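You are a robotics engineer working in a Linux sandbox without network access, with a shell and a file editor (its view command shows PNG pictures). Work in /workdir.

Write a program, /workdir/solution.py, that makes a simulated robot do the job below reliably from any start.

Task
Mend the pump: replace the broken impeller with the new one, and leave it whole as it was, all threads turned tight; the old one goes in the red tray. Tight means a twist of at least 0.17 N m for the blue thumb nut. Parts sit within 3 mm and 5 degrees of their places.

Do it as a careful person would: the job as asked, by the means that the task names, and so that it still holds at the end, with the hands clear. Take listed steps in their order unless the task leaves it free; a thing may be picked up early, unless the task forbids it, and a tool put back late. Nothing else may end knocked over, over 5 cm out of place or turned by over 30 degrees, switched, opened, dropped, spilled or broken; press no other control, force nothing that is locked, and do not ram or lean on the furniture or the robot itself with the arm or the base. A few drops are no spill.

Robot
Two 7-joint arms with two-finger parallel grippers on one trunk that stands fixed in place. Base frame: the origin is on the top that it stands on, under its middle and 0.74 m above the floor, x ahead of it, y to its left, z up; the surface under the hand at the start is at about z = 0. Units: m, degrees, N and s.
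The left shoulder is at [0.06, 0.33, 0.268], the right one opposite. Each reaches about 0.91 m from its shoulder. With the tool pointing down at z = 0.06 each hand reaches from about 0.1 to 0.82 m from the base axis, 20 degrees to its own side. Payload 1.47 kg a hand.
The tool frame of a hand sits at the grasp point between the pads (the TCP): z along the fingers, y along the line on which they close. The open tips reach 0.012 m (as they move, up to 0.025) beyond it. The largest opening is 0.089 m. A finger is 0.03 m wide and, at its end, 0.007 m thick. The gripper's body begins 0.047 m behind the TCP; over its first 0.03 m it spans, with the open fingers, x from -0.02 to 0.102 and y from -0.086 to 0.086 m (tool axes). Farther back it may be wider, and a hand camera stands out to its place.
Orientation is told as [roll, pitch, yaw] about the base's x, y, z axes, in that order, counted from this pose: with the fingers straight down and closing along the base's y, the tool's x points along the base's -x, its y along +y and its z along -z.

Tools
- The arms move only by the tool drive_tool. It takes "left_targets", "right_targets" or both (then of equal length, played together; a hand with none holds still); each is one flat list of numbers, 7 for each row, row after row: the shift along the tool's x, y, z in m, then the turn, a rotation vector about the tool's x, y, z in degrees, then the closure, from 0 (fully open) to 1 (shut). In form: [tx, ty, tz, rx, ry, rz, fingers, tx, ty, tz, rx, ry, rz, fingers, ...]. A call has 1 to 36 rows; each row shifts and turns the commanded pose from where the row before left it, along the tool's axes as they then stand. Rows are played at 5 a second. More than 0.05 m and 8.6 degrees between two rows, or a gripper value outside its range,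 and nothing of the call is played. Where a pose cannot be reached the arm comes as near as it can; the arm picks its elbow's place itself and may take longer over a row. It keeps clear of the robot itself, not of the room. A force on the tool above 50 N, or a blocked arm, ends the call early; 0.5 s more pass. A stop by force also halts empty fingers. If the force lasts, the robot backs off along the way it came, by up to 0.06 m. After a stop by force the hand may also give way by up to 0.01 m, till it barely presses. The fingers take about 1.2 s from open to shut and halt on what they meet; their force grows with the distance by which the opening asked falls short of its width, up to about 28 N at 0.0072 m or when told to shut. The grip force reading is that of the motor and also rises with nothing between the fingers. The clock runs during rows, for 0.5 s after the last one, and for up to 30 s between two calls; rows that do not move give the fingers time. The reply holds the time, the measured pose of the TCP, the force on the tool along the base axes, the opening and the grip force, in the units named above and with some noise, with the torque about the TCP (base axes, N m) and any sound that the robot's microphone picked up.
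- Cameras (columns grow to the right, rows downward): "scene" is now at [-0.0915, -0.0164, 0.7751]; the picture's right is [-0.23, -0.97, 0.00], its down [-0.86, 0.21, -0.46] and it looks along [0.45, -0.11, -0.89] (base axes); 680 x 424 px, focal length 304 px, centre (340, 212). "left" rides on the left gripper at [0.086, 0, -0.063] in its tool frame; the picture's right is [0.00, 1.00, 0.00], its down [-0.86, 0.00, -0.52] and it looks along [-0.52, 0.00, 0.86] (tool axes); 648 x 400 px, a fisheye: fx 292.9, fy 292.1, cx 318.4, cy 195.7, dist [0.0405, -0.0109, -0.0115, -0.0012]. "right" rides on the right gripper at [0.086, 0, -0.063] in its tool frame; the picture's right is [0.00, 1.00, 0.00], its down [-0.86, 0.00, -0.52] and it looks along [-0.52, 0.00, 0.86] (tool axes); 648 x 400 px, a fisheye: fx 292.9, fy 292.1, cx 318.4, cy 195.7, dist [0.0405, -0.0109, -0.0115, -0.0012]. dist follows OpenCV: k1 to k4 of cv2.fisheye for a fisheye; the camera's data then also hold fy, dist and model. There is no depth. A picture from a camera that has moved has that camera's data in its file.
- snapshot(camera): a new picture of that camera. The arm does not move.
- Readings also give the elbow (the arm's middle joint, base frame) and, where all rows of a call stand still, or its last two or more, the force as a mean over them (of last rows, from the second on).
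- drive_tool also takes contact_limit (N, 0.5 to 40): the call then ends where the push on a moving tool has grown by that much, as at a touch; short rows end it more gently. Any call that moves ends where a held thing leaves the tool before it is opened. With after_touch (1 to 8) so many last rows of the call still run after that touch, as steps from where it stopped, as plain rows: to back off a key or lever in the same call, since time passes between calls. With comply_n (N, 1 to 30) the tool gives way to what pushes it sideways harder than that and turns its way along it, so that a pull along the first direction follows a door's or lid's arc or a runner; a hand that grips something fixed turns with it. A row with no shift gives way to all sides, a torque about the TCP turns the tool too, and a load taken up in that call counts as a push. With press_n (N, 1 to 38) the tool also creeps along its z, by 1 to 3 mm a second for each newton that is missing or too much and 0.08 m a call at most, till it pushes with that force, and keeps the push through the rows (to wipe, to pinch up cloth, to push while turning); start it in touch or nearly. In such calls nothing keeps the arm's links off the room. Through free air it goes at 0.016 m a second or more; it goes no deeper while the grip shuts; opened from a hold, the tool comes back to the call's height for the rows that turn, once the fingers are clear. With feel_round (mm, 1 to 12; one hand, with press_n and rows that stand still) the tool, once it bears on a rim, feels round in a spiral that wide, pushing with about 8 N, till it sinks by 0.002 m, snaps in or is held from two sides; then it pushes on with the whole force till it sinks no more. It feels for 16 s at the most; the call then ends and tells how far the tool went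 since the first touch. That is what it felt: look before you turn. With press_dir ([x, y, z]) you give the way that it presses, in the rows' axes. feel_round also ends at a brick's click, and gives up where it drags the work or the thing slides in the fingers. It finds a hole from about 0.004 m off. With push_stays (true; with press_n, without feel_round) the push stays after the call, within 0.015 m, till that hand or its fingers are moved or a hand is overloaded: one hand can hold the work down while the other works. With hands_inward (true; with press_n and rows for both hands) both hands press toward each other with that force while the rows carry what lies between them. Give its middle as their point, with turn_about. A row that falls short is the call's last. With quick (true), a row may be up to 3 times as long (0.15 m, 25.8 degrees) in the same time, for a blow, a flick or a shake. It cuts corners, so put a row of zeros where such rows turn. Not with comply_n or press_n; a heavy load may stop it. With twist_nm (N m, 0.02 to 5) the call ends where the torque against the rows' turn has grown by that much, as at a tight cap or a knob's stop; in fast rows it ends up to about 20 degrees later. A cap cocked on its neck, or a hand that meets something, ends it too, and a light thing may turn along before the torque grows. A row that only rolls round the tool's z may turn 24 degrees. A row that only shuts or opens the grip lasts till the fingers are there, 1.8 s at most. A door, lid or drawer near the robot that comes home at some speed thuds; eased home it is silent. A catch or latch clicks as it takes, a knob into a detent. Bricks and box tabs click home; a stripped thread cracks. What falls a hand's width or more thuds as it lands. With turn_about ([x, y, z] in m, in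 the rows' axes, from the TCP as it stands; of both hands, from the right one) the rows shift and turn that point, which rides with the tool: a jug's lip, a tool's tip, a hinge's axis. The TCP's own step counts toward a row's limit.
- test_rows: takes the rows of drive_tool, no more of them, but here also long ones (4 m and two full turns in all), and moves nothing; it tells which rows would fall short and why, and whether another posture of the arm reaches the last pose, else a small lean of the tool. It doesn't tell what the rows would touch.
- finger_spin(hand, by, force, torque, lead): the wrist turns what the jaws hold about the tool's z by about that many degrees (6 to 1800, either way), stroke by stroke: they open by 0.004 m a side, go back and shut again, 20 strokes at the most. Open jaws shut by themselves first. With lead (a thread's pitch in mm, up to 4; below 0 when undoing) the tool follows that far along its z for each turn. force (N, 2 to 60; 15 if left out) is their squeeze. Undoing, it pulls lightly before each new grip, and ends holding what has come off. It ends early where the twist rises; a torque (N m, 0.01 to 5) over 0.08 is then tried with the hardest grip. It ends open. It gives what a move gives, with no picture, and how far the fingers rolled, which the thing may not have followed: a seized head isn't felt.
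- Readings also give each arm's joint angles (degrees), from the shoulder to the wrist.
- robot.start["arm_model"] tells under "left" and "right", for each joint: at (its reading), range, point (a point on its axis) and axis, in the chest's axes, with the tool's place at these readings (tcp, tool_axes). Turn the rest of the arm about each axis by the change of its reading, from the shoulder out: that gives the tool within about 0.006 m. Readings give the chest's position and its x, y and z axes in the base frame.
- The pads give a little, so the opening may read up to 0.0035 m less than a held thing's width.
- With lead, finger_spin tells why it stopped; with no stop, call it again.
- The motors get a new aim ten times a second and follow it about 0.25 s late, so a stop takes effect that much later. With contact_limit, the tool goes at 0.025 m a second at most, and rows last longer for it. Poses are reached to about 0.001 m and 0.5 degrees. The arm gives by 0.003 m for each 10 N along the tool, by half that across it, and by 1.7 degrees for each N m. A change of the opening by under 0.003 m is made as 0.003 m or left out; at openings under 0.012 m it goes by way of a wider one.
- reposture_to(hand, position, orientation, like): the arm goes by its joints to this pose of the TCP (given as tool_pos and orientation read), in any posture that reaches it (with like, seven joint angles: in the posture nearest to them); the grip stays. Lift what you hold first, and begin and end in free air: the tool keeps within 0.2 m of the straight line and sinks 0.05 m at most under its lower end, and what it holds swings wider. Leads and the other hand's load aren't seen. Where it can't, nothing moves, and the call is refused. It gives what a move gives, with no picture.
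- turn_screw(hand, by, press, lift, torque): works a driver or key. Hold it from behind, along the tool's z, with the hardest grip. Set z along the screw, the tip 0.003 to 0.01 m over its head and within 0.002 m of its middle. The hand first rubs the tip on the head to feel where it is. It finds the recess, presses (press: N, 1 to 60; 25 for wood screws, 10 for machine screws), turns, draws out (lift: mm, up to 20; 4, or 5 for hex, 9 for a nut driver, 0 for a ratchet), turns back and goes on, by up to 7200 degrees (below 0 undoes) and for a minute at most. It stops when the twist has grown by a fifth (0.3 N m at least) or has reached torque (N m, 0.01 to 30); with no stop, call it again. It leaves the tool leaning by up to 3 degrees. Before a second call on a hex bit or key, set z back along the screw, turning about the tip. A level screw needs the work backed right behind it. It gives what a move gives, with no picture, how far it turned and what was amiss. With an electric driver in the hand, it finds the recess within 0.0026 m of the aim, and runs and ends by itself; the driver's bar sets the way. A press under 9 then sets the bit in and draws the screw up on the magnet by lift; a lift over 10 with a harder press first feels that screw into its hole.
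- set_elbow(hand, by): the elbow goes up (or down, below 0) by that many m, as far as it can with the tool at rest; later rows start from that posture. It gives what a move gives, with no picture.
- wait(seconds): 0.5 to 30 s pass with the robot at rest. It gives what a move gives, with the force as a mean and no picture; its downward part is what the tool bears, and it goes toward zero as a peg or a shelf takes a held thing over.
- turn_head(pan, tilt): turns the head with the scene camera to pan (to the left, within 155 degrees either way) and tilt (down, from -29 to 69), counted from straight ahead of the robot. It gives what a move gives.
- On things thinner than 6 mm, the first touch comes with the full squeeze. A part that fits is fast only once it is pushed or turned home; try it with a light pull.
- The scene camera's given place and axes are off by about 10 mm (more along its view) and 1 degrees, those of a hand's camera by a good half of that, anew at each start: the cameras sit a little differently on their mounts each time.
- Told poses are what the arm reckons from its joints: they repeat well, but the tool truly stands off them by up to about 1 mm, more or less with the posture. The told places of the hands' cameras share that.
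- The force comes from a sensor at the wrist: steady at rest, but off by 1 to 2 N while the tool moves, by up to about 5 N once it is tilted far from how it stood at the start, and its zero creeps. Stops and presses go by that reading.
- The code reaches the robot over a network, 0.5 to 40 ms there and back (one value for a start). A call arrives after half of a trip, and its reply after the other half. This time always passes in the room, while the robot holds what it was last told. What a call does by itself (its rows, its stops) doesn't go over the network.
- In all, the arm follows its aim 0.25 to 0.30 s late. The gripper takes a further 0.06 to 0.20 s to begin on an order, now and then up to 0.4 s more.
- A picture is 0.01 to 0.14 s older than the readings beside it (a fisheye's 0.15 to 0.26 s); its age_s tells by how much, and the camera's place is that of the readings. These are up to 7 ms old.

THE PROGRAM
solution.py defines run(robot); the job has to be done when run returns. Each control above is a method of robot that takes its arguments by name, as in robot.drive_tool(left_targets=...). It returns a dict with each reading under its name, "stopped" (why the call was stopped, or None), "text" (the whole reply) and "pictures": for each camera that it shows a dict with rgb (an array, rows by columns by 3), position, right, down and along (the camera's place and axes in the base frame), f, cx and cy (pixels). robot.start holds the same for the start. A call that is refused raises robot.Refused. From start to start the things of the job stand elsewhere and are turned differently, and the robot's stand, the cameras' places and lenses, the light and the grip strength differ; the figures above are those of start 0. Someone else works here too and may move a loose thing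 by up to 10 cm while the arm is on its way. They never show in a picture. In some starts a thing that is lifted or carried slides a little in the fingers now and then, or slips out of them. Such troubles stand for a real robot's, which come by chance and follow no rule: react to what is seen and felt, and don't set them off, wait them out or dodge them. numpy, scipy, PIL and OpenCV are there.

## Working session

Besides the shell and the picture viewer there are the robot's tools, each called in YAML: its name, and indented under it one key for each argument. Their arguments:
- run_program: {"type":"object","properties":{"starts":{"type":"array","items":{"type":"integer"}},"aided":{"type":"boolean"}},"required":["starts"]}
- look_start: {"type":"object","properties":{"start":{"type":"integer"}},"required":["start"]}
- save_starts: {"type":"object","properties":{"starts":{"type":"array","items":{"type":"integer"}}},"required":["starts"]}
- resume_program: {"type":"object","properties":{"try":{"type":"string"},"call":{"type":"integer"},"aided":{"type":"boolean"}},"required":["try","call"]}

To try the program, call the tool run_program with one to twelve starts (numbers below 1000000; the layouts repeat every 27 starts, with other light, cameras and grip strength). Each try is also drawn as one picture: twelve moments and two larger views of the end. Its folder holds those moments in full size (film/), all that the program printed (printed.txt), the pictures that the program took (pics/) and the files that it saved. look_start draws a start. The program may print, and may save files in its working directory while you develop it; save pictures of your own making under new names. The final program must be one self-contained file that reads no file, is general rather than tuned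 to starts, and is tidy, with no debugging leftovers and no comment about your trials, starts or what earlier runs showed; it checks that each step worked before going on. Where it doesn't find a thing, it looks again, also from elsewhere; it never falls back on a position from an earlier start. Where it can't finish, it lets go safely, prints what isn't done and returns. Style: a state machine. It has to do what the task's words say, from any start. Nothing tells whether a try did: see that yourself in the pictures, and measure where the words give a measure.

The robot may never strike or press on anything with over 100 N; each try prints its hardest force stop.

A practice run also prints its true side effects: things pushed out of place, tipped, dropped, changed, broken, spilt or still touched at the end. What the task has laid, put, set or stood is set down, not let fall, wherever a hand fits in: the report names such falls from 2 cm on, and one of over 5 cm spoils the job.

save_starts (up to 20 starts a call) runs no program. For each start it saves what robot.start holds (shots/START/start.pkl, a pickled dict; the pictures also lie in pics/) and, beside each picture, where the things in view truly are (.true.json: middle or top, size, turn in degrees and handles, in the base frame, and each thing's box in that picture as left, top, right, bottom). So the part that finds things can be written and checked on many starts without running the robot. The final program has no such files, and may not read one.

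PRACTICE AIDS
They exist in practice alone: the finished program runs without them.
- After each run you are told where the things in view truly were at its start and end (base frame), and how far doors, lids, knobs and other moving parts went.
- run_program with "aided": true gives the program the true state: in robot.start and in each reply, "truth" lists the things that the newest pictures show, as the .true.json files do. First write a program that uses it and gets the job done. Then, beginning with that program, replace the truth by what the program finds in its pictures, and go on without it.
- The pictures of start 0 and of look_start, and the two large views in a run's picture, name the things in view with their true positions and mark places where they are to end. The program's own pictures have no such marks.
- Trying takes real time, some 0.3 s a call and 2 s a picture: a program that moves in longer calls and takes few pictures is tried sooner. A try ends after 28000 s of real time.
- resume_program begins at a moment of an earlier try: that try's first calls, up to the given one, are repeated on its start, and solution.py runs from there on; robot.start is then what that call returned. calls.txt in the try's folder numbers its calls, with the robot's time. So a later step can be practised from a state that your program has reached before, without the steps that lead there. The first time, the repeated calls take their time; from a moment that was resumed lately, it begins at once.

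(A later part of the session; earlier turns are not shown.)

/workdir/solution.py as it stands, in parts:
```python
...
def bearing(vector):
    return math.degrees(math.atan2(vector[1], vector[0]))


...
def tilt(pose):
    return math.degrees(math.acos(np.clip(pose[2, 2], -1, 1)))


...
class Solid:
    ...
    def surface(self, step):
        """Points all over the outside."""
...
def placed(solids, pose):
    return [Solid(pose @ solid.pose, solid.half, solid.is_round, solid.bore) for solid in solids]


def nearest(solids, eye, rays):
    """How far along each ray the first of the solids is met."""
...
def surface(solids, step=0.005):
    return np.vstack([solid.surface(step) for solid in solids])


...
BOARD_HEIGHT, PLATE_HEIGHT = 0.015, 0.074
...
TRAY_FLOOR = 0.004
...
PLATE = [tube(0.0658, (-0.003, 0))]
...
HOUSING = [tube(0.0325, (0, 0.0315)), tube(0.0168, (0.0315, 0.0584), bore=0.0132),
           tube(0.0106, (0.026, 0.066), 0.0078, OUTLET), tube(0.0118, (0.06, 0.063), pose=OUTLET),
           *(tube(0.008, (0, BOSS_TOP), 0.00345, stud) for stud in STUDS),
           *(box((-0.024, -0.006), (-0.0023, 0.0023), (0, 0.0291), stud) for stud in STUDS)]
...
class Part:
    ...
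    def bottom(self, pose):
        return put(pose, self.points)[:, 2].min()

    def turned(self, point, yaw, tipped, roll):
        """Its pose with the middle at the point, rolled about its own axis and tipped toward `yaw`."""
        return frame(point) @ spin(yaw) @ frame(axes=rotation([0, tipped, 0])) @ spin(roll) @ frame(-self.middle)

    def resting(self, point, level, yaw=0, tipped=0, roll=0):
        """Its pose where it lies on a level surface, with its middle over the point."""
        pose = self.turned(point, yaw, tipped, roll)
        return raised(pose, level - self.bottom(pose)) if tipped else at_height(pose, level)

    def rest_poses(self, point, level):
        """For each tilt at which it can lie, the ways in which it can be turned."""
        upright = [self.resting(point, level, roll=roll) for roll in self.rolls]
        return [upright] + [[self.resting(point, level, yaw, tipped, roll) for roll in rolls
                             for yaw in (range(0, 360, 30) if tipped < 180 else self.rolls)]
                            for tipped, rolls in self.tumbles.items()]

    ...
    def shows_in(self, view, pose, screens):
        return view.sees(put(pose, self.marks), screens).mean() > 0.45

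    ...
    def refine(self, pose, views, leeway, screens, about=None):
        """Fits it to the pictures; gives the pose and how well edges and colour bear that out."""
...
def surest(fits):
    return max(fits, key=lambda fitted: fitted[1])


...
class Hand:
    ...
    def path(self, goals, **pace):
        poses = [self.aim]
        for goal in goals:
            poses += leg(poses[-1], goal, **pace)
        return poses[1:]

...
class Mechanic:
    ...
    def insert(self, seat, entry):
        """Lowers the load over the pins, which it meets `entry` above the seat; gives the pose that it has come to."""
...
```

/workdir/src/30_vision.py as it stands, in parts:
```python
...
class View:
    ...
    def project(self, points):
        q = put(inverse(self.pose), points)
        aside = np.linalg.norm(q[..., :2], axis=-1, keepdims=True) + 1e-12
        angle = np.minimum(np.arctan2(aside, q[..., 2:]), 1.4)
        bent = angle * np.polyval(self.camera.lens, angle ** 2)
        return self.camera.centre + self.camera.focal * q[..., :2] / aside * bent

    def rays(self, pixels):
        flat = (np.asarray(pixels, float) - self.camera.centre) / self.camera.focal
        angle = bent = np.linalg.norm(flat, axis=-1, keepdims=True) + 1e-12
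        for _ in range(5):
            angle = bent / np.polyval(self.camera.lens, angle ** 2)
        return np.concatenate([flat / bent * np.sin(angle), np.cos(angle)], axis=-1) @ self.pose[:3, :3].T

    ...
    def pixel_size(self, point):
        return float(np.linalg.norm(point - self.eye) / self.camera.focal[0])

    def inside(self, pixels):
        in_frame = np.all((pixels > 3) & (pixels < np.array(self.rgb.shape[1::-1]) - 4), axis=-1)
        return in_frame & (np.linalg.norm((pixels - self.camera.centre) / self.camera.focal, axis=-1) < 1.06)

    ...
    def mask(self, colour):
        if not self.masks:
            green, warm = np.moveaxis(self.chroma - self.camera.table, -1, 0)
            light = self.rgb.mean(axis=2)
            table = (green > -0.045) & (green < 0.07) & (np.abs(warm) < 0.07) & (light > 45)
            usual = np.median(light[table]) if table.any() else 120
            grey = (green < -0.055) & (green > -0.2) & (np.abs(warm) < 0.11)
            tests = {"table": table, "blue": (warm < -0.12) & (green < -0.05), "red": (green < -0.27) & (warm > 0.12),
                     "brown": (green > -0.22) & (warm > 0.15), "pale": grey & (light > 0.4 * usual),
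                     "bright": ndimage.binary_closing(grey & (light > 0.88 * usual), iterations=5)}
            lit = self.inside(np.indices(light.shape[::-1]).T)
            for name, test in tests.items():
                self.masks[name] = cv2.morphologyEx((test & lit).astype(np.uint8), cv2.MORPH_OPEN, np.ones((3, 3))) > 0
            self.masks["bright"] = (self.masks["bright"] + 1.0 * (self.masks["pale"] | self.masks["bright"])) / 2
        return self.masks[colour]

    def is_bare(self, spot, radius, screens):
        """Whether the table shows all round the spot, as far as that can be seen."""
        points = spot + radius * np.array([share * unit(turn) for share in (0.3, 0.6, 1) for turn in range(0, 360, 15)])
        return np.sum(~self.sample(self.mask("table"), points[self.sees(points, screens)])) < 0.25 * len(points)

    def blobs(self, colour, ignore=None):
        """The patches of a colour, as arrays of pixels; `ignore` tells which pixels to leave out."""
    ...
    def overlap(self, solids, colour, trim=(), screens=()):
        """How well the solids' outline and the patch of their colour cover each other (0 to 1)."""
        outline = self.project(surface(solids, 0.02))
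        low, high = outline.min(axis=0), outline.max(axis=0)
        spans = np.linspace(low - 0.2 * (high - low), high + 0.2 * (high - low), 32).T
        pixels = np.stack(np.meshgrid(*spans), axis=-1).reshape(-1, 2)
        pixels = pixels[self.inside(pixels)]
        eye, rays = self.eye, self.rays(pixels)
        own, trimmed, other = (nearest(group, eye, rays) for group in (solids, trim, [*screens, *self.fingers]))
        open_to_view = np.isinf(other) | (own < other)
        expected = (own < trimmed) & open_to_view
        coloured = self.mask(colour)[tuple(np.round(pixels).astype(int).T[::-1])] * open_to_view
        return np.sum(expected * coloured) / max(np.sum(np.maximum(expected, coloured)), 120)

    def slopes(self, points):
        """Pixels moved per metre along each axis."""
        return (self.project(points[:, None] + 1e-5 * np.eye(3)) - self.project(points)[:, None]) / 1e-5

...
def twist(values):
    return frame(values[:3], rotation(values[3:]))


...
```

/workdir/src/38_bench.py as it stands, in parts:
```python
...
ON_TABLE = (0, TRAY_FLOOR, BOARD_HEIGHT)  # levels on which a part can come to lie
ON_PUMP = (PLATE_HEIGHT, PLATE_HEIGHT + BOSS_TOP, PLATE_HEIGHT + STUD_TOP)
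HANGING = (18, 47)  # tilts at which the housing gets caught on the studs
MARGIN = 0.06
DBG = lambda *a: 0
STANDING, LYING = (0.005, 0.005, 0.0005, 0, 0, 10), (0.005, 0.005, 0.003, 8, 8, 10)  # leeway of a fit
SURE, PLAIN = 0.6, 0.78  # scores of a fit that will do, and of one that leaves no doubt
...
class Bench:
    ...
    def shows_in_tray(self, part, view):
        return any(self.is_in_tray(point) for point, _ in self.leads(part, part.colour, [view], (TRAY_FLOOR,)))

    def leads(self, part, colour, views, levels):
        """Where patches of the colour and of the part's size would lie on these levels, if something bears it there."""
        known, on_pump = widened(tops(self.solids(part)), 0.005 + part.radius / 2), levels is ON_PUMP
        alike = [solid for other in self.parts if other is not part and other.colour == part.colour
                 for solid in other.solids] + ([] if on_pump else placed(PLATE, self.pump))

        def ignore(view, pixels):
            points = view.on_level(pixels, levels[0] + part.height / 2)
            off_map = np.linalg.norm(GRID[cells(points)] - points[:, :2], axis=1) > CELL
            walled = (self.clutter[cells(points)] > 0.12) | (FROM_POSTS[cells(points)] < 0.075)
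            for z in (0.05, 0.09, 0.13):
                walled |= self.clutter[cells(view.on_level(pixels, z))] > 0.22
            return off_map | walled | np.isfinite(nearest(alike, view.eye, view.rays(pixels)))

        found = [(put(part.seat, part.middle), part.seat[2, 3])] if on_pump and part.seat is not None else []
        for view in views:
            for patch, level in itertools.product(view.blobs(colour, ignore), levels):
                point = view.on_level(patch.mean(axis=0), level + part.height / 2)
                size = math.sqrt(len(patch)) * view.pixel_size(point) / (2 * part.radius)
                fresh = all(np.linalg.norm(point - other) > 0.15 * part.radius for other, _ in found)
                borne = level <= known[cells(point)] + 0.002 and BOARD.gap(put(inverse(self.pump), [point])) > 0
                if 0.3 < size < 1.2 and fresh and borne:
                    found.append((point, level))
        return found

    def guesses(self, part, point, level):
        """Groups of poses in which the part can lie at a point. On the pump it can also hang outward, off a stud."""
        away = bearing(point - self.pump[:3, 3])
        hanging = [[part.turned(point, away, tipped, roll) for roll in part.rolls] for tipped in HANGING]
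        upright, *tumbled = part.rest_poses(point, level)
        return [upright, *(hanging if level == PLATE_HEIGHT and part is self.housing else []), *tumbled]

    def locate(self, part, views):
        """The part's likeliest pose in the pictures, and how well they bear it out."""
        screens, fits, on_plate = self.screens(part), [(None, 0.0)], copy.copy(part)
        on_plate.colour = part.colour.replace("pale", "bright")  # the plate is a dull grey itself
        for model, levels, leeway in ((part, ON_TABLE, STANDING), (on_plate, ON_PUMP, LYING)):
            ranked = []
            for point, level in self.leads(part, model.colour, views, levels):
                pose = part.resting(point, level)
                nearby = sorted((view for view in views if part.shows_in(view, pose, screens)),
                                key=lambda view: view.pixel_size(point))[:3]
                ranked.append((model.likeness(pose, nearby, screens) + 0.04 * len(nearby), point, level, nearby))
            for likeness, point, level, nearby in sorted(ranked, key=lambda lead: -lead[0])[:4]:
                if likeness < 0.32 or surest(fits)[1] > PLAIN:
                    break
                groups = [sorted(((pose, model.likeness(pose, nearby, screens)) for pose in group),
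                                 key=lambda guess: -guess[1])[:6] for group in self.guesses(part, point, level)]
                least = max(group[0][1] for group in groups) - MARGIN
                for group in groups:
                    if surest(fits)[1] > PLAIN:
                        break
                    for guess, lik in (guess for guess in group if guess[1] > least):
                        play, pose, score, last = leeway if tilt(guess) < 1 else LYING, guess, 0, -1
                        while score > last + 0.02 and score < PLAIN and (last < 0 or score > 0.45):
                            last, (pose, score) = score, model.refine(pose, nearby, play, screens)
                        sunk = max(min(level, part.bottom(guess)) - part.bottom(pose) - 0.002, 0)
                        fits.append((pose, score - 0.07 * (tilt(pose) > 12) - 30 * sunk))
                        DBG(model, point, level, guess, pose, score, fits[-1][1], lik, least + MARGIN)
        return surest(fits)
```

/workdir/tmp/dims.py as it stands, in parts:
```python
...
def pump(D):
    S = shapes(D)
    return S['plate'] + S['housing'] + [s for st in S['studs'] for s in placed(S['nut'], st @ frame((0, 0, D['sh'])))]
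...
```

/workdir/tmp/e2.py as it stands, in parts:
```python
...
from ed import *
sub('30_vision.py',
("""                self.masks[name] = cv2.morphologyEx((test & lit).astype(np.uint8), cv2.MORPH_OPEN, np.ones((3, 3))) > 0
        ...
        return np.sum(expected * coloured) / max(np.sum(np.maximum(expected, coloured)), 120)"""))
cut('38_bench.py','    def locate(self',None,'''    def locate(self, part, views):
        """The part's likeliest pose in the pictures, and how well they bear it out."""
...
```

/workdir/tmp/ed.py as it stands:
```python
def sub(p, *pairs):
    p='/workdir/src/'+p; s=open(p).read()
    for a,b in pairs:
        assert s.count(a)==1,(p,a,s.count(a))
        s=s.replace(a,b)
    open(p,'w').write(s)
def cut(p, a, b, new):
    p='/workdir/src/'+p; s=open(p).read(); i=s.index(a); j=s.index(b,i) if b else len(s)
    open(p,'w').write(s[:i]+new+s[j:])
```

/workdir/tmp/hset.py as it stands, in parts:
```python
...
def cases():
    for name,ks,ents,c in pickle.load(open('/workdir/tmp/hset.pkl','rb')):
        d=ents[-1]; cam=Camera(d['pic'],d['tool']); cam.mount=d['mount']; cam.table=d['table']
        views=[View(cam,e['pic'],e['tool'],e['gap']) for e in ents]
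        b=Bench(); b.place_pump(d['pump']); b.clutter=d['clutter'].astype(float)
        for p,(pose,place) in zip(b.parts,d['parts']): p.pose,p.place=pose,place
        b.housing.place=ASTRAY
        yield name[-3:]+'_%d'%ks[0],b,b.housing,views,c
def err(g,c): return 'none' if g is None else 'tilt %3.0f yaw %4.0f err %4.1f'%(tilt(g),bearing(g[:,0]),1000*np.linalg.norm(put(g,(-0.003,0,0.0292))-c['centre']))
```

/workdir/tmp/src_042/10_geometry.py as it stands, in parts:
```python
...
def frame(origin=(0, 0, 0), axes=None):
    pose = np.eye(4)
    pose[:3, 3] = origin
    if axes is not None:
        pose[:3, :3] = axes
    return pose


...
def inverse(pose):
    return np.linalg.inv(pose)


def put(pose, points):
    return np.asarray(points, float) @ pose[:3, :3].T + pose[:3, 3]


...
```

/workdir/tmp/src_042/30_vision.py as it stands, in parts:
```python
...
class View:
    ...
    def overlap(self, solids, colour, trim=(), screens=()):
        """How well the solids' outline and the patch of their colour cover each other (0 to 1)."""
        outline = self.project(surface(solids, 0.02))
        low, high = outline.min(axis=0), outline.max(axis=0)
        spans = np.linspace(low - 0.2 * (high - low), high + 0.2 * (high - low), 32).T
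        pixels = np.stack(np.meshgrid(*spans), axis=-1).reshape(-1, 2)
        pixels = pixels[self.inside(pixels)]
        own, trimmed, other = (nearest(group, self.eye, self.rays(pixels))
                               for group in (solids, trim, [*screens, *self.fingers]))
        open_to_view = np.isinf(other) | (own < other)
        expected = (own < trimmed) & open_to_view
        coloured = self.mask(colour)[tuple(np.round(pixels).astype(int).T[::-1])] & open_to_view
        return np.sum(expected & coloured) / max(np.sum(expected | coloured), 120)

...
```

View /workdir/tmp/o.png

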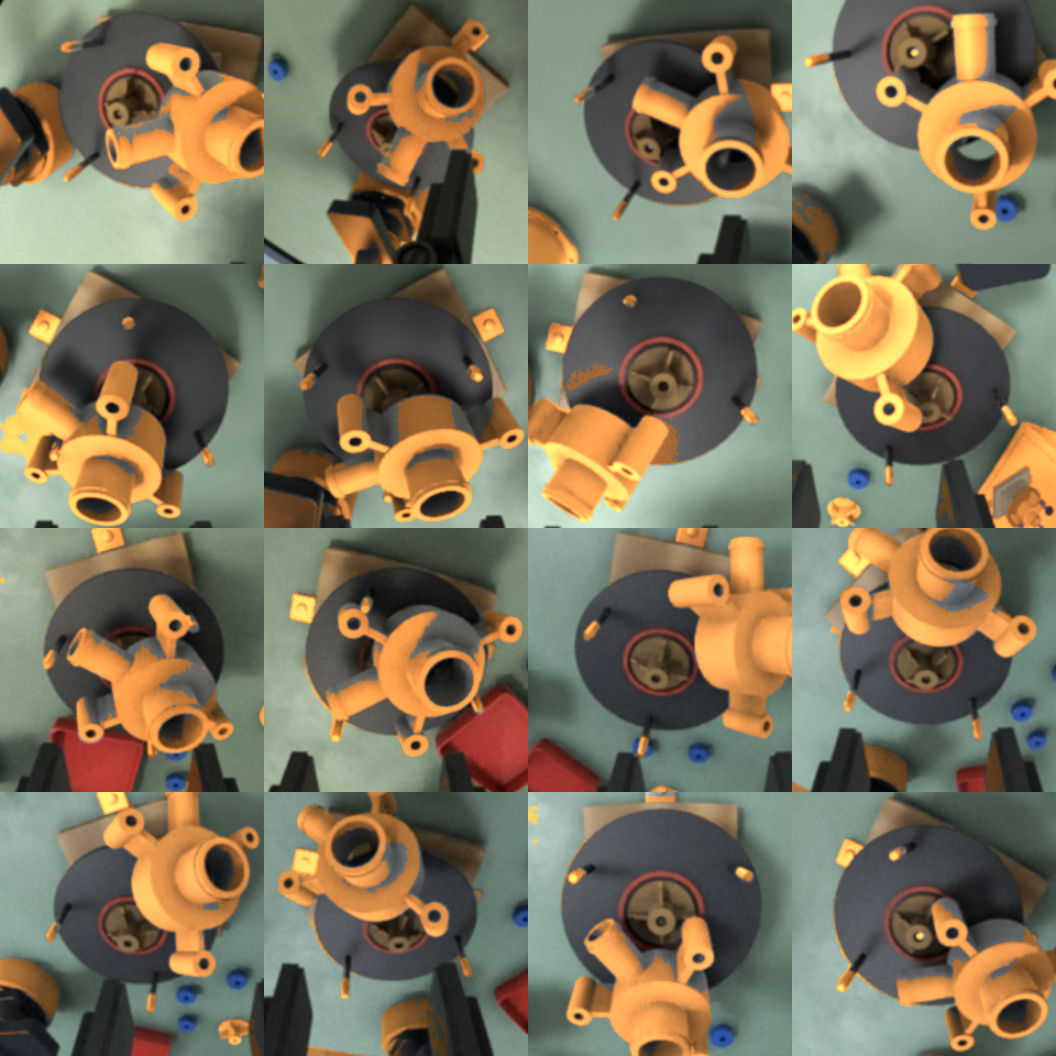

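```bash
cd /workdir && cp tmp/src_042/30_vision.py src/30_vision.py && cat > tmp/e3.py <<'E'
import sys; sys.path.insert(0,'tmp')
from ed import *
sub('30_vision.py',
("""        own, trimmed, other = (nearest(group, self.eye, self.rays(pixels))
                               for group in (solids, trim, [*screens, *self.fingers]))
""","""        eye, rays = self.eye, self.rays(pixels)
        own, trimmed, other = (nearest(group, eye, rays) for group in (solids, trim, [*screens, *self.fingers]))
"""),
(""""pale": grey & (light > 0.4 * usual),
                     "bright": ndimage.binary_closing(grey & (light > 0.88 * usual), iterations=5)}
""",""""pale": grey & (light > 0.4 * usual)}
"""),
('''    def is_bare(self''','''    def mask_paler(self, plate):
        """Adds the colour "paler": what is pale, less the plate, which is a dull grey itself."""
        outline = cv2.convexHull(self.project(surface(plate)).astype(np.int32))
        covered = cv2.dilate(cv2.fillConvexPoly(np.zeros(self.rgb.shape[:2]), outline, 1), np.ones((5, 5))) > 0
        light = self.rgb.mean(axis=2)
        dull = light < 1.45 * np.percentile(light[covered], 40) if covered.any() else covered
        self.masks["paler"] = self.mask("pale") & ~(covered & dull)

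    def is_bare(self'''))
cut('38_bench.py','    def guesses(self',None,'''    def guesses(self, part, point, level):
        """Groups of poses in which the part can lie at a point. The housing can also hang outward, off the studs."""
        upright, *tumbled = part.rest_poses(point, level)
        tilts = HANGING if level == PLATE_HEIGHT and part.shape is HOUSING else ()
        away = bearing(point - self.pump[:3, 3])
        hanging = [[part.turned(point, away, tipped, roll) for roll in part.rolls] for tipped in tilts]
        return [upright, *hanging, *tumbled]

    def fits(self, part, views, levels, screens):
        """Tries the part at the best leads, in the likeliest poses of each group; gives the best fit of each."""
        ranked = []
        for point, level in self.leads(part, views, levels):
            pose = part.resting(point, level)
            nearby = sorted((view for view in views if part.shows_in(view, pose, screens)),
                            key=lambda view: view.pixel_size(point))[:3]
            ranked.append((part.likeness(pose, nearby, screens) + 0.04 * len(nearby), point, level, nearby))
        for likeness, point, level, nearby in sorted(ranked, key=lambda lead: -lead[0])[:4]:
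            for guesses in self.guesses(part, point, level) if likeness > 0.32 else ():
                guesses.sort(key=lambda pose: -part.likeness(pose, nearby, screens))
                leeway = STANDING if levels is ON_TABLE and tilt(guesses[0]) < 1 else LYING
                found = []
                for rank, guess in enumerate(guesses[:6]):
                    pose, score = part.refine(guess, nearby, leeway, screens)
                    p2, s2 = part.refine(pose, nearby, leeway, screens)
                    sunk = max(level - part.bottom(pose) - 0.002, 0) * (levels is ON_TABLE or part.shape is not HOUSING)
                    found.append((pose, score - 0.07 * (tilt(pose) > 12) - 30 * sunk))
                    DBG(part, point, level, guess, pose, score, found[-1][1], part.likeness(guess, nearby, screens), rank, s2, likeness)
                yield surest(found)

    def locate(self, part, views):
        """The part's likeliest pose in the pictures, and how well they bear it out."""
        screens, best, on_plate = self.screens(part), (None, 0.0), copy.copy(part)
        higher = [solid for solid in screens if solid.pose[2, 3] + solid.half[2] > PLATE_HEIGHT + 0.001]
        on_plate.colour = part.colour.replace("pale", "paler")
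        for view in views:
            view.mask_paler(placed(PLATE, self.pump))
        for fitted in itertools.chain(self.fits(part, views, ON_TABLE, screens) if TABLE else (),
                                      self.fits(on_plate, views, ON_PUMP, higher)):
            best = surest([best, fitted])
            if best[1] > PLAIN:
                break
        return best
''')
sub('38_bench.py',("MARGIN = 0.06\n","TABLE = True\n"),
("self.leads(part, part.colour, [view], (TRAY_FLOOR,))","self.leads(part, [view], (TRAY_FLOOR,))"),
("def leads(self, part, colour, views, levels):","def leads(self, part, views, levels):"),
("view.blobs(colour, ignore)","view.blobs(part.colour, ignore)"))
E
python3 tmp/e3.py && sed -n '/def leads/,/return found/p' src/38_bench.py && ./build.sh && cat > tmp/hl8.py <<'E'
import sys; sys.path.insert(0,'/workdir/tmp')
from hset import *
import solution
solution.TABLE=False
for i,(name,b,part,views,c) in enumerate(list(cases())[:8]):
    if i%2!=int(sys.argv[1]): continue
    rec=[]
    solution.DBG=lambda *a: rec.append(a)
    t=time.time(); g,s=b.locate(part,views)
    print(name,c['tilt'],int(c['yaw']),'%.2f'%s,err(g,c),'%.0fs'%(time.time()-t),len(rec),flush=True)
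    for a in sorted(rec,key=lambda a:-a[9])[:4]: print('     ',np.round(1000*(a[1]-c['centre'])),'g%.0f'%tilt(a[3]),err(a[4],c),'%.2f %.2f lik %.2f rank %d again %.2f lead %.2f'%a[5:11],flush=True)
E
export OMP_NUM_THREADS=1 OPENBLAS_NUM_THREADS=1 && (timeout 550 python3 tmp/hl8.py 0 > tmp/a0.txt & timeout 550 python3 tmp/hl8.py 1 > tmp/a1.txt; wait) ; cat tmp/a0.txt tmp/a1.txt
```

```text
    def leads(self, part, views, levels):
        """Where patches of the colour and of the part's size would lie on these levels, if something bears it there."""
        known, on_pump = widened(tops(self.solids(part)), 0.005 + part.radius / 2), levels is ON_PUMP
        alike = [solid for other in self.parts if other is not part and other.colour == part.colour
                 for solid in other.solids] + ([] if on_pump else placed(PLATE, self.pump))

        def ignore(view, pixels):
            points = view.on_level(pixels, levels[0] + part.height / 2)
            off_map = np.linalg.norm(GRID[cells(points)] - points[:, :2], axis=1) > CELL
            walled = (self.clutter[cells(points)] > 0.12) | (FROM_POSTS[cells(points)] < 0.075)
            for z in (0.05, 0.09, 0.13):
                walled |= self.clutter[cells(view.on_level(pixels, z))] > 0.22
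            return off_map | walled | np.isfinite(nearest(alike, view.eye, view.rays(pixels)))

        found = [(put(part.seat, part.middle), part.seat[2, 3])] if on_pump and part.seat is not None else []
        for view in views:
            for patch, level in itertools.product(view.blobs(part.colour, ignore), levels):
                point = view.on_level(patch.mean(axis=0), level + part.height / 2)
                size = math.sqrt(len(patch)) * view.pixel_size(point) / (2 * part.radius)
                fresh = all(np.linalg.norm(point - other) > 0.15 * part.radius for other, _ in found)
                borne = level <= known[cells(point)] + 0.002 and BOARD.gap(put(inverse(self.pump), [point])) > 0
                if 0.3 < size < 1.2 and fresh and borne:
                    found.append((point, level))
        return found
1841 solution.py
194_20 48 -36 0.48 tilt  49 yaw  -35 err  5.0 284s 132
      [-9.  7.  1.] g47 tilt  49 yaw  -35 err  5.0 0.55 0.48 lik 0.56 rank 1 again 0.60 lead 0.50
      [-9.  7.  1.] g47 tilt  40 yaw  -33 err  7.2 0.52 0.45 lik 0.57 rank 0 again 0.52 lead 0.50
      [-9.  7.  1.] g18 tilt  25 yaw  -33 err  4.2 0.45 0.38 lik 0.52 rank 1 again 0.49 lead 0.50
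      [-9.  7.  1.] g47 tilt  55 yaw   66 err  1.0 0.47 0.40 lik 0.46 rank 5 again 0.47 lead 0.50
186_39 6 -120 0.77 tilt   6 yaw -120 err  0.8 270s 132
      [ 9. -2.  0.] g18 tilt   6 yaw -120 err  0.8 0.72 0.72 lik 0.49 rank 0 again 0.77 lead 0.45
      [ 9. -2.  0.] g0 tilt   6 yaw -120 err  0.8 0.77 0.77 lik 0.43 rank 4 again 0.77 lead 0.45
      [ 9. -2.  0.] g18 tilt   7 yaw -118 err  1.6 0.53 0.53 lik 0.47 rank 2 again 0.59 lead 0.45
      [ 9. -2.  0.] g0 tilt   4 yaw -168 err  2.9 0.42 0.42 lik 0.47 rank 0 again 0.50 lead 0.45
```

```bash
cd /workdir && cat > tmp/hl12.py <<'E'
import sys; sys.path.insert(0,'/workdir/tmp')
from hset import *
rng=np.random.default_rng(0)
def cem(m,pose,views,screens,gens,pop,size):
    about=frame(put(pose,m.middle)); mean=np.zeros(6); cov=np.diag(size)**2
    f=lambda s: about@twist(s)@inverse(about)@pose
    for k in range(gens):
        st=np.array(sorted(rng.multivariate_normal(mean,cov,pop),key=lambda s:-m.likeness(f(s),views,screens))[:pop//4])
        cov=(st-mean).T@(st-mean)/len(st); mean=st.mean(0)
    return f(mean)
for i,(name,b,part,views,c) in enumerate(list(cases())[:8]):
    if i%2!=int(sys.argv[1]): continue
    screens=b.screens(part); m=copy.copy(part); m.colour='paler'
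    higher=[s for s in screens if s.pose[2,3]+s.half[2]>PLATE_HEIGHT+0.001]
    for v in views: v.mask_paler(placed(PLATE,b.pump))
    leads=sorted(b.leads(m,views,ON_PUMP),key=lambda l:-m.likeness(part.resting(*l),views,higher))
    print(name,c['tilt'],c['yaw'],[(np.round(1000*(p-c['centre'])).astype(int).tolist(),round(float(m.likeness(part.resting(p,l),views,higher)),2)) for p,l in leads[:4]])
    point,level=[l for l in leads if l[1]==PLATE_HEIGHT][0]
    t=time.time()
    gs=sorted((g for grp in b.guesses(part,point,level)[:3] for g in grp),key=lambda g:-m.likeness(g,views,higher))[:5]
    for g in gs:
        t=time.time(); p=cem(m,g,views,higher,6,40,(0.006,0.006,0.006,10,10,10)); l=m.likeness(p,views,higher)
        q,s=m.refine(p,views,LYING,higher); r,s2=part.refine(q,views,LYING,screens)
        print('   %.2f %s > %.2f %s > %.2f %s pale %.2f %.1fs'%(m.likeness(g,views,higher),err(g,c),l,err(p,c),s,err(q,c),s2,time.time()-t),flush=True)
E
export OMP_NUM_THREADS=1 OPENBLAS_NUM_THREADS=1 && (timeout 300 python3 tmp/hl12.py 0 > tmp/a0.txt & timeout 300 python3 tmp/hl12.py 1 > tmp/a1.txt; wait) ; cat tmp/a0.txt tmp/a1.txt
```

```text
194_20 48 -36.0 [([-9, 7, 1], 0.42), ([4, 10, 33], 0.36), ([9, 11, 45], 0.36), ([15, -3, 33], 0.35)]
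   0.59 tilt  18 yaw  -28 err  6.3 > 0.68 tilt  36 yaw  -35 err  5.4 > 0.53 tilt  44 yaw  -37 err  3.6 pale 0.59 7.2s
   0.58 tilt   0 yaw  -30 err  6.1 > 0.64 tilt  16 yaw  -32 err  6.9 > 0.46 tilt  15 yaw  -32 err  7.6 pale 0.52 6.4s
   0.57 tilt  47 yaw  -22 err  8.2 > 0.74 tilt  47 yaw  -37 err  4.7 > 0.70 tilt  49 yaw  -36 err  0.8 pale 0.88 7.1s
   0.56 tilt  47 yaw  -44 err  8.2 > 0.74 tilt  53 yaw  -40 err  4.9 > 0.61 tilt  51 yaw  -38 err  2.9 pale 0.88 7.3s
   0.54 tilt   0 yaw -150 err 14.6 > 0.55 tilt  11 yaw -152 err 16.1 > 0.39 tilt  10 yaw -152 err 11.9 pale 0.45 8.4s
170_18 23 -55.0 [([-6, 9, -10], 0.47), ([2, 24, 22], 0.44), ([4, 30, 34], 0.42), ([15, 17, 22], 0.4)]
   0.59 tilt   0 yaw  -45 err 11.3 > 0.71 tilt  25 yaw  -55 err  4.4 > 0.57 tilt  26 yaw  -55 err  2.1 pale 0.87 7.9s
   0.59 tilt   0 yaw  -60 err 11.1 > 0.69 tilt  23 yaw  -54 err  7.1 > 0.76 tilt  23 yaw  -55 err  0.8 pale 0.87 7.3s
   0.57 tilt  18 yaw  -60 err 11.1 > 0.70 tilt  23 yaw  -53 err  8.5 > 0.57 tilt  23 yaw  -53 err  5.4 pale 0.79 6.8s
   0.55 tilt  18 yaw  -45 err 10.9 > 0.66 tilt   8 yaw  -50 err  6.3 > 0.46 tilt  10 yaw  -51 err  4.8 pale 0.71 7.4s
   0.53 tilt  47 yaw  -60 err 11.1 > 0.72 tilt  27 yaw  -53 err  4.5 > 0.54 tilt  29 yaw  -53 err  2.4 pale 0.66 7.9s
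173_18 12 -51.0 [([-17, 23, -9], 0.32), ([-5, 23, 23], 0.31), ([-3, 30, 35], 0.29), ([-9, 6, -9], 0.29)]
   0.44 tilt  47 yaw  -34 err 24.6 > 0.52 tilt  44 yaw  -36 err 17.0 > 0.42 tilt  43 yaw  -37 err 17.4 pale 0.55 8.5s
   0.40 tilt  47 yaw  -50 err 24.6 > 0.49 tilt  72 yaw    4 err 33.1 > 0.40 tilt  72 yaw    4 err 32.9 pale 0.53 7.3s
   0.39 tilt  18 yaw  -59 err 24.2 > 0.46 tilt  52 yaw  -28 err 22.6 > 0.38 tilt  52 yaw  -24 err 15.4 pale 0.49 7.3s
   0.39 tilt  47 yaw  130 err 35.1 > 0.43 tilt  71 yaw  143 err 41.6 > 0.34 tilt  71 yaw  144 err 41.3 pale 0.47 7.4s
   0.39 tilt  47 yaw -170 err 32.2 > 0.46 tilt  62 yaw -156 err 29.2 > 0.36 tilt  63 yaw -155 err 28.6 pale 0.47 7.0s
175_37 47 -102.0 [([-11, 6, 4], 0.47), ([-5, 20, 36], 0.34), ([13, 5, 36], 0.31), ([-3, 26, 48], 0.28)]
   0.55 tilt   0 yaw -120 err 14.2 > 0.61 tilt  10 yaw -117 err 16.3 > 0.43 tilt   3 yaw -116 err 16.0 pale 0.47 6.0s
   0.53 tilt  18 yaw  -48 err  8.4 > 0.57 tilt  30 yaw  -55 err  9.3 > 0.37 tilt  30 yaw  -54 err  8.0 pale 0.45 6.6s
   0.52 tilt  18 yaw  -62 err  9.4 > 0.57 tilt  25 yaw  -52 err 11.2 > 0.41 tilt  26 yaw  -52 err 11.0 pale 0.47 6.6s
   0.52 tilt  47 yaw    2 err  9.0 > 0.60 tilt  53 yaw   -5 err  6.6 > 0.42 tilt  53 yaw   -5 err  6.1 pale 0.47 6.3s
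   0.52 tilt  47 yaw  -14 err  8.0 > 0.59 tilt  57 yaw  -12 err  6.0 > 0.42 tilt  56 yaw   -7 err  6.6 pale 0.48 6.2s
186_39 6 -120.0 [([9, -2, 0], 0.37), ([14, 11, 32], 0.34), ([17, 13, 44], 0.29), ([23, -8, 32], 0.28)]
   0.51 tilt  47 yaw -132 err  8.0 > 0.61 tilt  37 yaw -124 err  6.3 > 0.40 tilt  36 yaw -123 err  6.3 pale 0.57 6.4s
   0.49 tilt  18 yaw -122 err  8.5 > 0.66 tilt  10 yaw -119 err  3.6 > 0.57 tilt   7 yaw -120 err  1.2 pale 0.89 6.3s
   0.49 tilt  18 yaw  180 err  3.4 > 0.54 tilt  23 yaw -178 err  4.5 > 0.34 tilt  23 yaw -179 err  4.9 pale 0.40 6.4s
   0.47 tilt   0 yaw -165 err  4.4 > 0.53 tilt   3 yaw -174 err  1.5 > 0.38 tilt   2 yaw -173 err  1.6 pale 0.45 6.7s
   0.47 tilt  18 yaw -107 err  9.8 > 0.63 tilt  23 yaw -122 err  5.3 > 0.48 tilt  21 yaw -122 err  2.2 pale 0.66 6.5s
171_18 47 8.0 [([14, 9, 4], 0.54), ([-1, 8, 36], 0.51), ([-5, 9, 48], 0.44), ([26, 19, 36], 0.37)]
   0.60 tilt  18 yaw -119 err 12.2 > 0.71 tilt  41 yaw -107 err  2.6 > 0.42 tilt  42 yaw -107 err  2.4 pale 0.50 8.5s
   0.59 tilt   0 yaw -120 err 12.4 > 0.70 tilt  34 yaw -110 err  5.7 > 0.44 tilt  36 yaw -110 err  4.4 pale 0.49 6.9s
   0.58 tilt   0 yaw -135 err 11.7 > 0.65 tilt  22 yaw -121 err  9.2 > 0.39 tilt  23 yaw -121 err  8.2 pale 0.44 7.0s
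   0.57 tilt   0 yaw  -45 err 19.0 > 0.65 tilt  34 yaw  -51 err  2.8 > 0.41 tilt  35 yaw  -51 err  2.3 pale 0.47 6.5s
   0.56 tilt  18 yaw -134 err 11.5 > 0.72 tilt  43 yaw -102 err  3.8 > 0.48 tilt  44 yaw -101 err  4.3 pale 0.55 6.3s
175_26 48 -75.0 [([-13, 2, 4], 0.44), ([-21, 14, 36], 0.38), ([-24, 19, 48], 0.35), ([1, 8, 36], 0.33)]
   0.56 tilt   0 yaw  -75 err 13.0 > 0.60 tilt   6 yaw  -79 err 13.5 > 0.40 tilt   7 yaw  -79 err 13.4 pale 0.43 5.8s
   0.52 tilt   0 yaw  -15 err  8.8 > 0.55 tilt  28 yaw  -17 err 12.5 > 0.37 tilt  20 yaw  -17 err 12.6 pale 0.40 5.8s
   0.51 tilt  18 yaw  -74 err 13.2 > 0.65 tilt  43 yaw  -71 err  9.3 > 0.51 tilt  44 yaw  -71 err  4.0 pale 0.56 7.3s
   0.51 tilt  47 yaw  114 err 16.9 > 0.59 tilt  44 yaw  107 err  5.4 > 0.39 tilt  44 yaw  107 err  5.1 pale 0.45 6.3s
   0.50 tilt  47 yaw  -35 err  9.3 > 0.58 tilt  50 yaw  -33 err  4.4 > 0.43 tilt  51 yaw  -34 err  3.5 pale 0.49 6.3s
175_48 15 -57.0 [([-6, 12, -1], 0.44), ([-4, 30, 31], 0.38), ([14, 16, 31], 0.36), ([-4, 37, 43], 0.32)]
   0.61 tilt   0 yaw  -45 err  8.6 > 0.73 tilt   5 yaw  -55 err  3.1 > 0.83 tilt  15 yaw  -57 err  1.4 pale 0.89 7.1s
   0.61 tilt   0 yaw  -60 err  8.0 > 0.70 tilt   5 yaw  -55 err  9.3 > 0.83 tilt  15 yaw  -57 err  1.4 pale 0.89 7.3s
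   0.60 tilt  18 yaw  -52 err  8.6 > 0.80 tilt  15 yaw  -57 err  1.8 > 0.83 tilt  15 yaw  -57 err  1.4 pale 0.89 7.4s
   0.52 tilt   0 yaw   15 err 13.9 > 0.60 tilt  11 yaw    2 err  6.6 > 0.43 tilt  11 yaw    2 err  4.6 pale 0.63 7.0s
   0.51 tilt  18 yaw  -67 err  8.5 > 0.78 tilt  14 yaw  -59 err  2.7 > 0.82 tilt  15 yaw  -57 err  1.4 pale 0.89 6.7s
```

```bash
cd /workdir && cat > tmp/hl13.py <<'E'
import sys; sys.path.insert(0,'/workdir/tmp')
from hset import *
def cover(self, solids, colour, screens):
    outline = self.project(surface(solids, 0.02))
    low, high = outline.min(axis=0), outline.max(axis=0)
    spans = np.linspace(low - 0.2 * (high - low), high + 0.2 * (high - low), 32).T
    pixels = np.stack(np.meshgrid(*spans), axis=-1).reshape(-1, 2)
    pixels = pixels[self.inside(pixels)]
    eye, rays = self.eye, self.rays(pixels)
    own, other = (nearest(group, eye, rays) for group in (solids, [*screens, *self.fingers]))
    open_to_view = np.isinf(other) | (own < other)
    return pixels, np.isfinite(own) & open_to_view, self.mask(colour)[tuple(np.round(pixels).astype(int).T[::-1])] & open_to_view
def centred(m,pose,views,screens):
    A=[np.eye(3)*300]; y=[np.zeros(3)]
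    for v in views:
        px,e,c=cover(v,placed(m.shape,pose),m.colour,screens)
        if e.any() and c.any():
            c=c&(np.linalg.norm(px-px[e].mean(0),axis=1)<1.1*np.linalg.norm(px[e]-px[e].mean(0),axis=1).max())
            A.append(v.slopes(put(pose,[m.middle]))[0].T); y.append(px[c].mean(0)-px[e].mean(0))
    return frame(np.linalg.lstsq(np.vstack(A),np.hstack(y),rcond=None)[0])@pose
def slide(m,pose,views,screens):
    best=pose,m.likeness(pose,views,screens)
    for size in (0.008,0.004):
        for ax in range(2):
            best=surest([best]+[(p,m.likeness(p,views,screens)) for p in (frame(s*size*np.eye(3)[ax])@best[0] for s in (1,-1))])
    return best[0]
for i,(name,b,part,views,c) in enumerate(list(cases())[:8]):
    if i%2!=int(sys.argv[1]): continue
    screens=b.screens(part); m=copy.copy(part); m.colour='paler'
    higher=[s for s in screens if s.pose[2,3]+s.half[2]>PLATE_HEIGHT+0.001]
    for v in views: v.mask_paler(placed(PLATE,b.pump))
    leads=sorted(b.leads(m,views,ON_PUMP),key=lambda l:-m.likeness(part.resting(*l),views,higher))
    print(name,c['tilt'],c['yaw'])
    point,level=[l for l in leads if l[1]==PLATE_HEIGHT][0]
    for how in (centred,slide):
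        t=time.time()
        gs=sorted((how(m,g,views,higher) for grp in b.guesses(part,point,level)[:3] for g in grp),key=lambda g:-m.likeness(g,views,higher))[:4]
        print('  ',how.__name__,'%.1fs'%(time.time()-t))
        for g in gs:
            t=time.time(); q,s=m.refine(g,views,LYING,higher); r,s2=part.refine(q,views,LYING,screens); r,s3=part.refine(r,views,LYING,screens)
            print('     %.2f %s > %.2f %s pale %.2f %.2f'%(m.likeness(g,views,higher),err(g,c),s,err(q,c),s2,s3),flush=True)
E
export OMP_NUM_THREADS=1 OPENBLAS_NUM_THREADS=1 && (timeout 400 python3 tmp/hl13.py 0 > tmp/a0.txt & timeout 400 python3 tmp/hl13.py 1 > tmp/a1.txt; wait) ; cat tmp/a0.txt tmp/a1.txt | sed 's/tilt //g; s/yaw //g; s/  */ /g'
```

```text
194_20 48 -36.0
 centred 2.4s
 0.65 47 -44 err 2.5 > 0.64 49 -35 err 1.3 pale 0.88 0.88
 0.62 0 -30 err 11.3 > 0.42 0 -31 err 11.1 pale 0.49 0.49
 0.61 47 -22 err 0.7 > 0.80 48 -36 err 0.9 pale 0.88 0.88
 0.58 18 -28 err 7.8 > 0.48 30 -33 err 6.9 pale 0.55 0.53
 slide 11.9s
 0.64 47 -44 err 7.8 > 0.72 49 -36 err 0.9 pale 0.88 0.88
 0.61 47 -22 err 3.9 > 0.69 49 -36 err 0.8 pale 0.88 0.88
 0.61 0 -30 err 9.3 > 0.43 8 -31 err 10.7 pale 0.50 0.51
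 0.60 18 -28 err 4.3 > 0.42 13 -30 err 5.2 pale 0.58 0.59
170_18 23 -55.0
 centred 2.8s
 0.63 18 -60 err 11.3 > 0.52 20 -49 err 9.4 pale 0.60 0.66
 0.58 18 -45 err 10.9 > 0.57 26 -55 err 4.3 pale 0.81 0.87
 0.58 18 -118 err 16.5 > 0.37 20 -119 err 17.0 pale 0.41 0.43
 0.58 47 131 err 16.8 > 0.39 44 132 err 16.2 pale 0.44 0.44
 slide 12.8s
 0.63 18 -45 err 11.3 > 0.55 26 -55 err 5.7 pale 0.67 0.87
 0.62 18 -60 err 12.5 > 0.47 23 -59 err 8.4 pale 0.59 0.85
 0.60 47 131 err 20.5 > 0.38 47 130 err 21.8 pale 0.45 0.45
 0.60 0 -60 err 10.2 > 0.53 26 -56 err 6.2 pale 0.82 0.87
173_18 12 -51.0
 centred 2.5s
 0.45 18 -44 err 21.3 > 0.41 25 -42 err 19.7 pale 0.52 0.51
 0.45 47 -34 err 22.5 > 0.39 39 -38 err 19.7 pale 0.48 0.50
 0.44 0 -45 err 19.5 > 0.48 12 -50 err 5.3 pale 0.62 0.67
 0.42 0 -60 err 21.9 > 0.43 2 -50 err 13.4 pale 0.87 0.89
 slide 12.7s
 0.49 18 -44 err 16.6 > 0.41 5 -45 err 11.6 pale 0.58 0.59
 0.49 47 -34 err 13.5 > 0.37 54 -31 err 15.8 pale 0.51 0.52
 0.45 0 -45 err 20.3 > 0.42 7 -45 err 11.7 pale 0.52 0.54
 0.43 47 -50 err 21.6 > 0.38 46 -28 err 13.8 pale 0.49 0.49
175_37 47 -102.0
 centred 2.2s
 0.62 47 -98 err 8.0 > 0.57 46 -101 err 3.8 pale 0.67 0.89
 0.57 0 -120 err 15.6 > 0.40 12 -121 err 12.0 pale 0.45 0.45
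 0.57 47 -116 err 9.2 > 0.56 51 -99 err 3.0 pale 0.70 0.89
 0.56 0 -105 err 13.4 > 0.44 8 -110 err 9.6 pale 0.49 0.49
 slide 12.3s
 0.71 47 -98 err 9.8 > 0.51 47 -103 err 7.0 pale 0.60 0.89
 0.63 18 -107 err 7.7 > 0.43 20 -108 err 7.9 pale 0.49 0.50
 0.59 47 -116 err 10.6 > 0.54 49 -101 err 7.1 pale 0.62 0.63
 0.58 0 -120 err 10.8 > 0.38 7 -120 err 10.7 pale 0.42 0.45
186_39 6 -120.0
 centred 2.3s
 0.58 0 -120 err 5.0 > 0.47 8 -120 err 6.8 pale 0.73 0.89
 0.55 18 -122 err 11.2 > 0.48 9 -121 err 1.5 pale 0.87 0.89
 0.51 47 -132 err 13.6 > 0.39 37 -124 err 6.7 pale 0.46 0.50
 0.50 18 120 err 2.0 > 0.37 18 120 err 2.5 pale 0.45 0.48
 slide 10.5s
 0.64 0 -120 err 2.7 > 0.63 5 -120 err 1.0 pale 0.89 0.89
 0.62 18 -122 err 3.4 > 0.42 13 -122 err 3.0 pale 0.54 0.56
 0.53 47 -132 err 6.0 > 0.37 42 -131 err 6.9 pale 0.46 0.49
 0.53 18 58 err 1.7 > 0.36 18 58 err 1.5 pale 0.43 0.44
171_18 47 8.0
 centred 2.3s
 0.79 47 15 err 3.3 > 0.89 47 8 err 0.5 pale 0.92 0.92
 0.75 47 -7 err 3.8 > 0.67 47 -7 err 1.2 pale 0.92 0.92
 0.68 47 -110 err 5.1 > 0.45 46 -109 err 4.8 pale 0.55 0.56
 0.67 47 -97 err 2.9 > 0.46 47 -97 err 2.4 pale 0.53 0.54
 slide 11.6s
 0.74 47 15 err 10.2 > 0.88 47 8 err 0.5 pale 0.92 0.92
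 0.68 18 -1 err 9.4 > 0.63 44 7 err 1.6 pale 0.87 0.92
 0.67 47 -110 err 1.3 > 0.48 48 -99 err 1.5 pale 0.55 0.57
 0.67 47 126 err 2.6 > 0.52 42 125 err 1.6 pale 0.54 0.55
175_26 48 -75.0
 centred 1.8s
 0.64 47 -79 err 7.6 > 0.81 48 -74 err 0.9 pale 0.85 0.85
 0.62 47 -66 err 6.9 > 0.50 45 -71 err 3.4 pale 0.55 0.60
 0.54 47 157 err 12.2 > 0.38 48 155 err 6.6 pale 0.43 0.43
 0.54 18 -74 err 11.6 > 0.54 42 -73 err 5.9 pale 0.59 0.63
 slide 9.9s
 0.63 47 -79 err 9.8 > 0.58 50 -74 err 1.6 pale 0.85 0.85
 0.62 47 -66 err 8.7 > 0.49 48 -74 err 6.2 pale 0.55 0.56
 0.57 18 -74 err 6.3 > 0.54 38 -75 err 4.8 pale 0.61 0.63
 0.56 0 -75 err 9.5 > 0.38 1 -75 err 9.7 pale 0.44 0.43
175_48 15 -57.0
 centred 4.2s
 0.72 18 -52 err 4.0 > 0.83 15 -57 err 1.5 pale 0.89 0.89
 0.70 0 -60 err 4.3 > 0.66 17 -58 err 1.0 pale 0.89 0.89
 0.65 18 -67 err 5.4 > 0.58 18 -55 err 2.1 pale 0.75 0.89
 0.62 18 66 err 9.4 > 0.50 16 67 err 3.2 pale 0.79 0.79
 slide 12.2s
 0.73 18 -52 err 3.0 > 0.62 13 -55 err 1.7 pale 0.89 0.89
 0.69 0 -60 err 2.9 > 0.58 18 -57 err 2.5 pale 0.65 0.84
 0.65 18 -67 err 9.1 > 0.67 16 -57 err 1.3 pale 0.89 0.89
 0.62 0 -45 err 1.8 > 0.60 17 -56 err 1.8 pale 0.89 0.89
```

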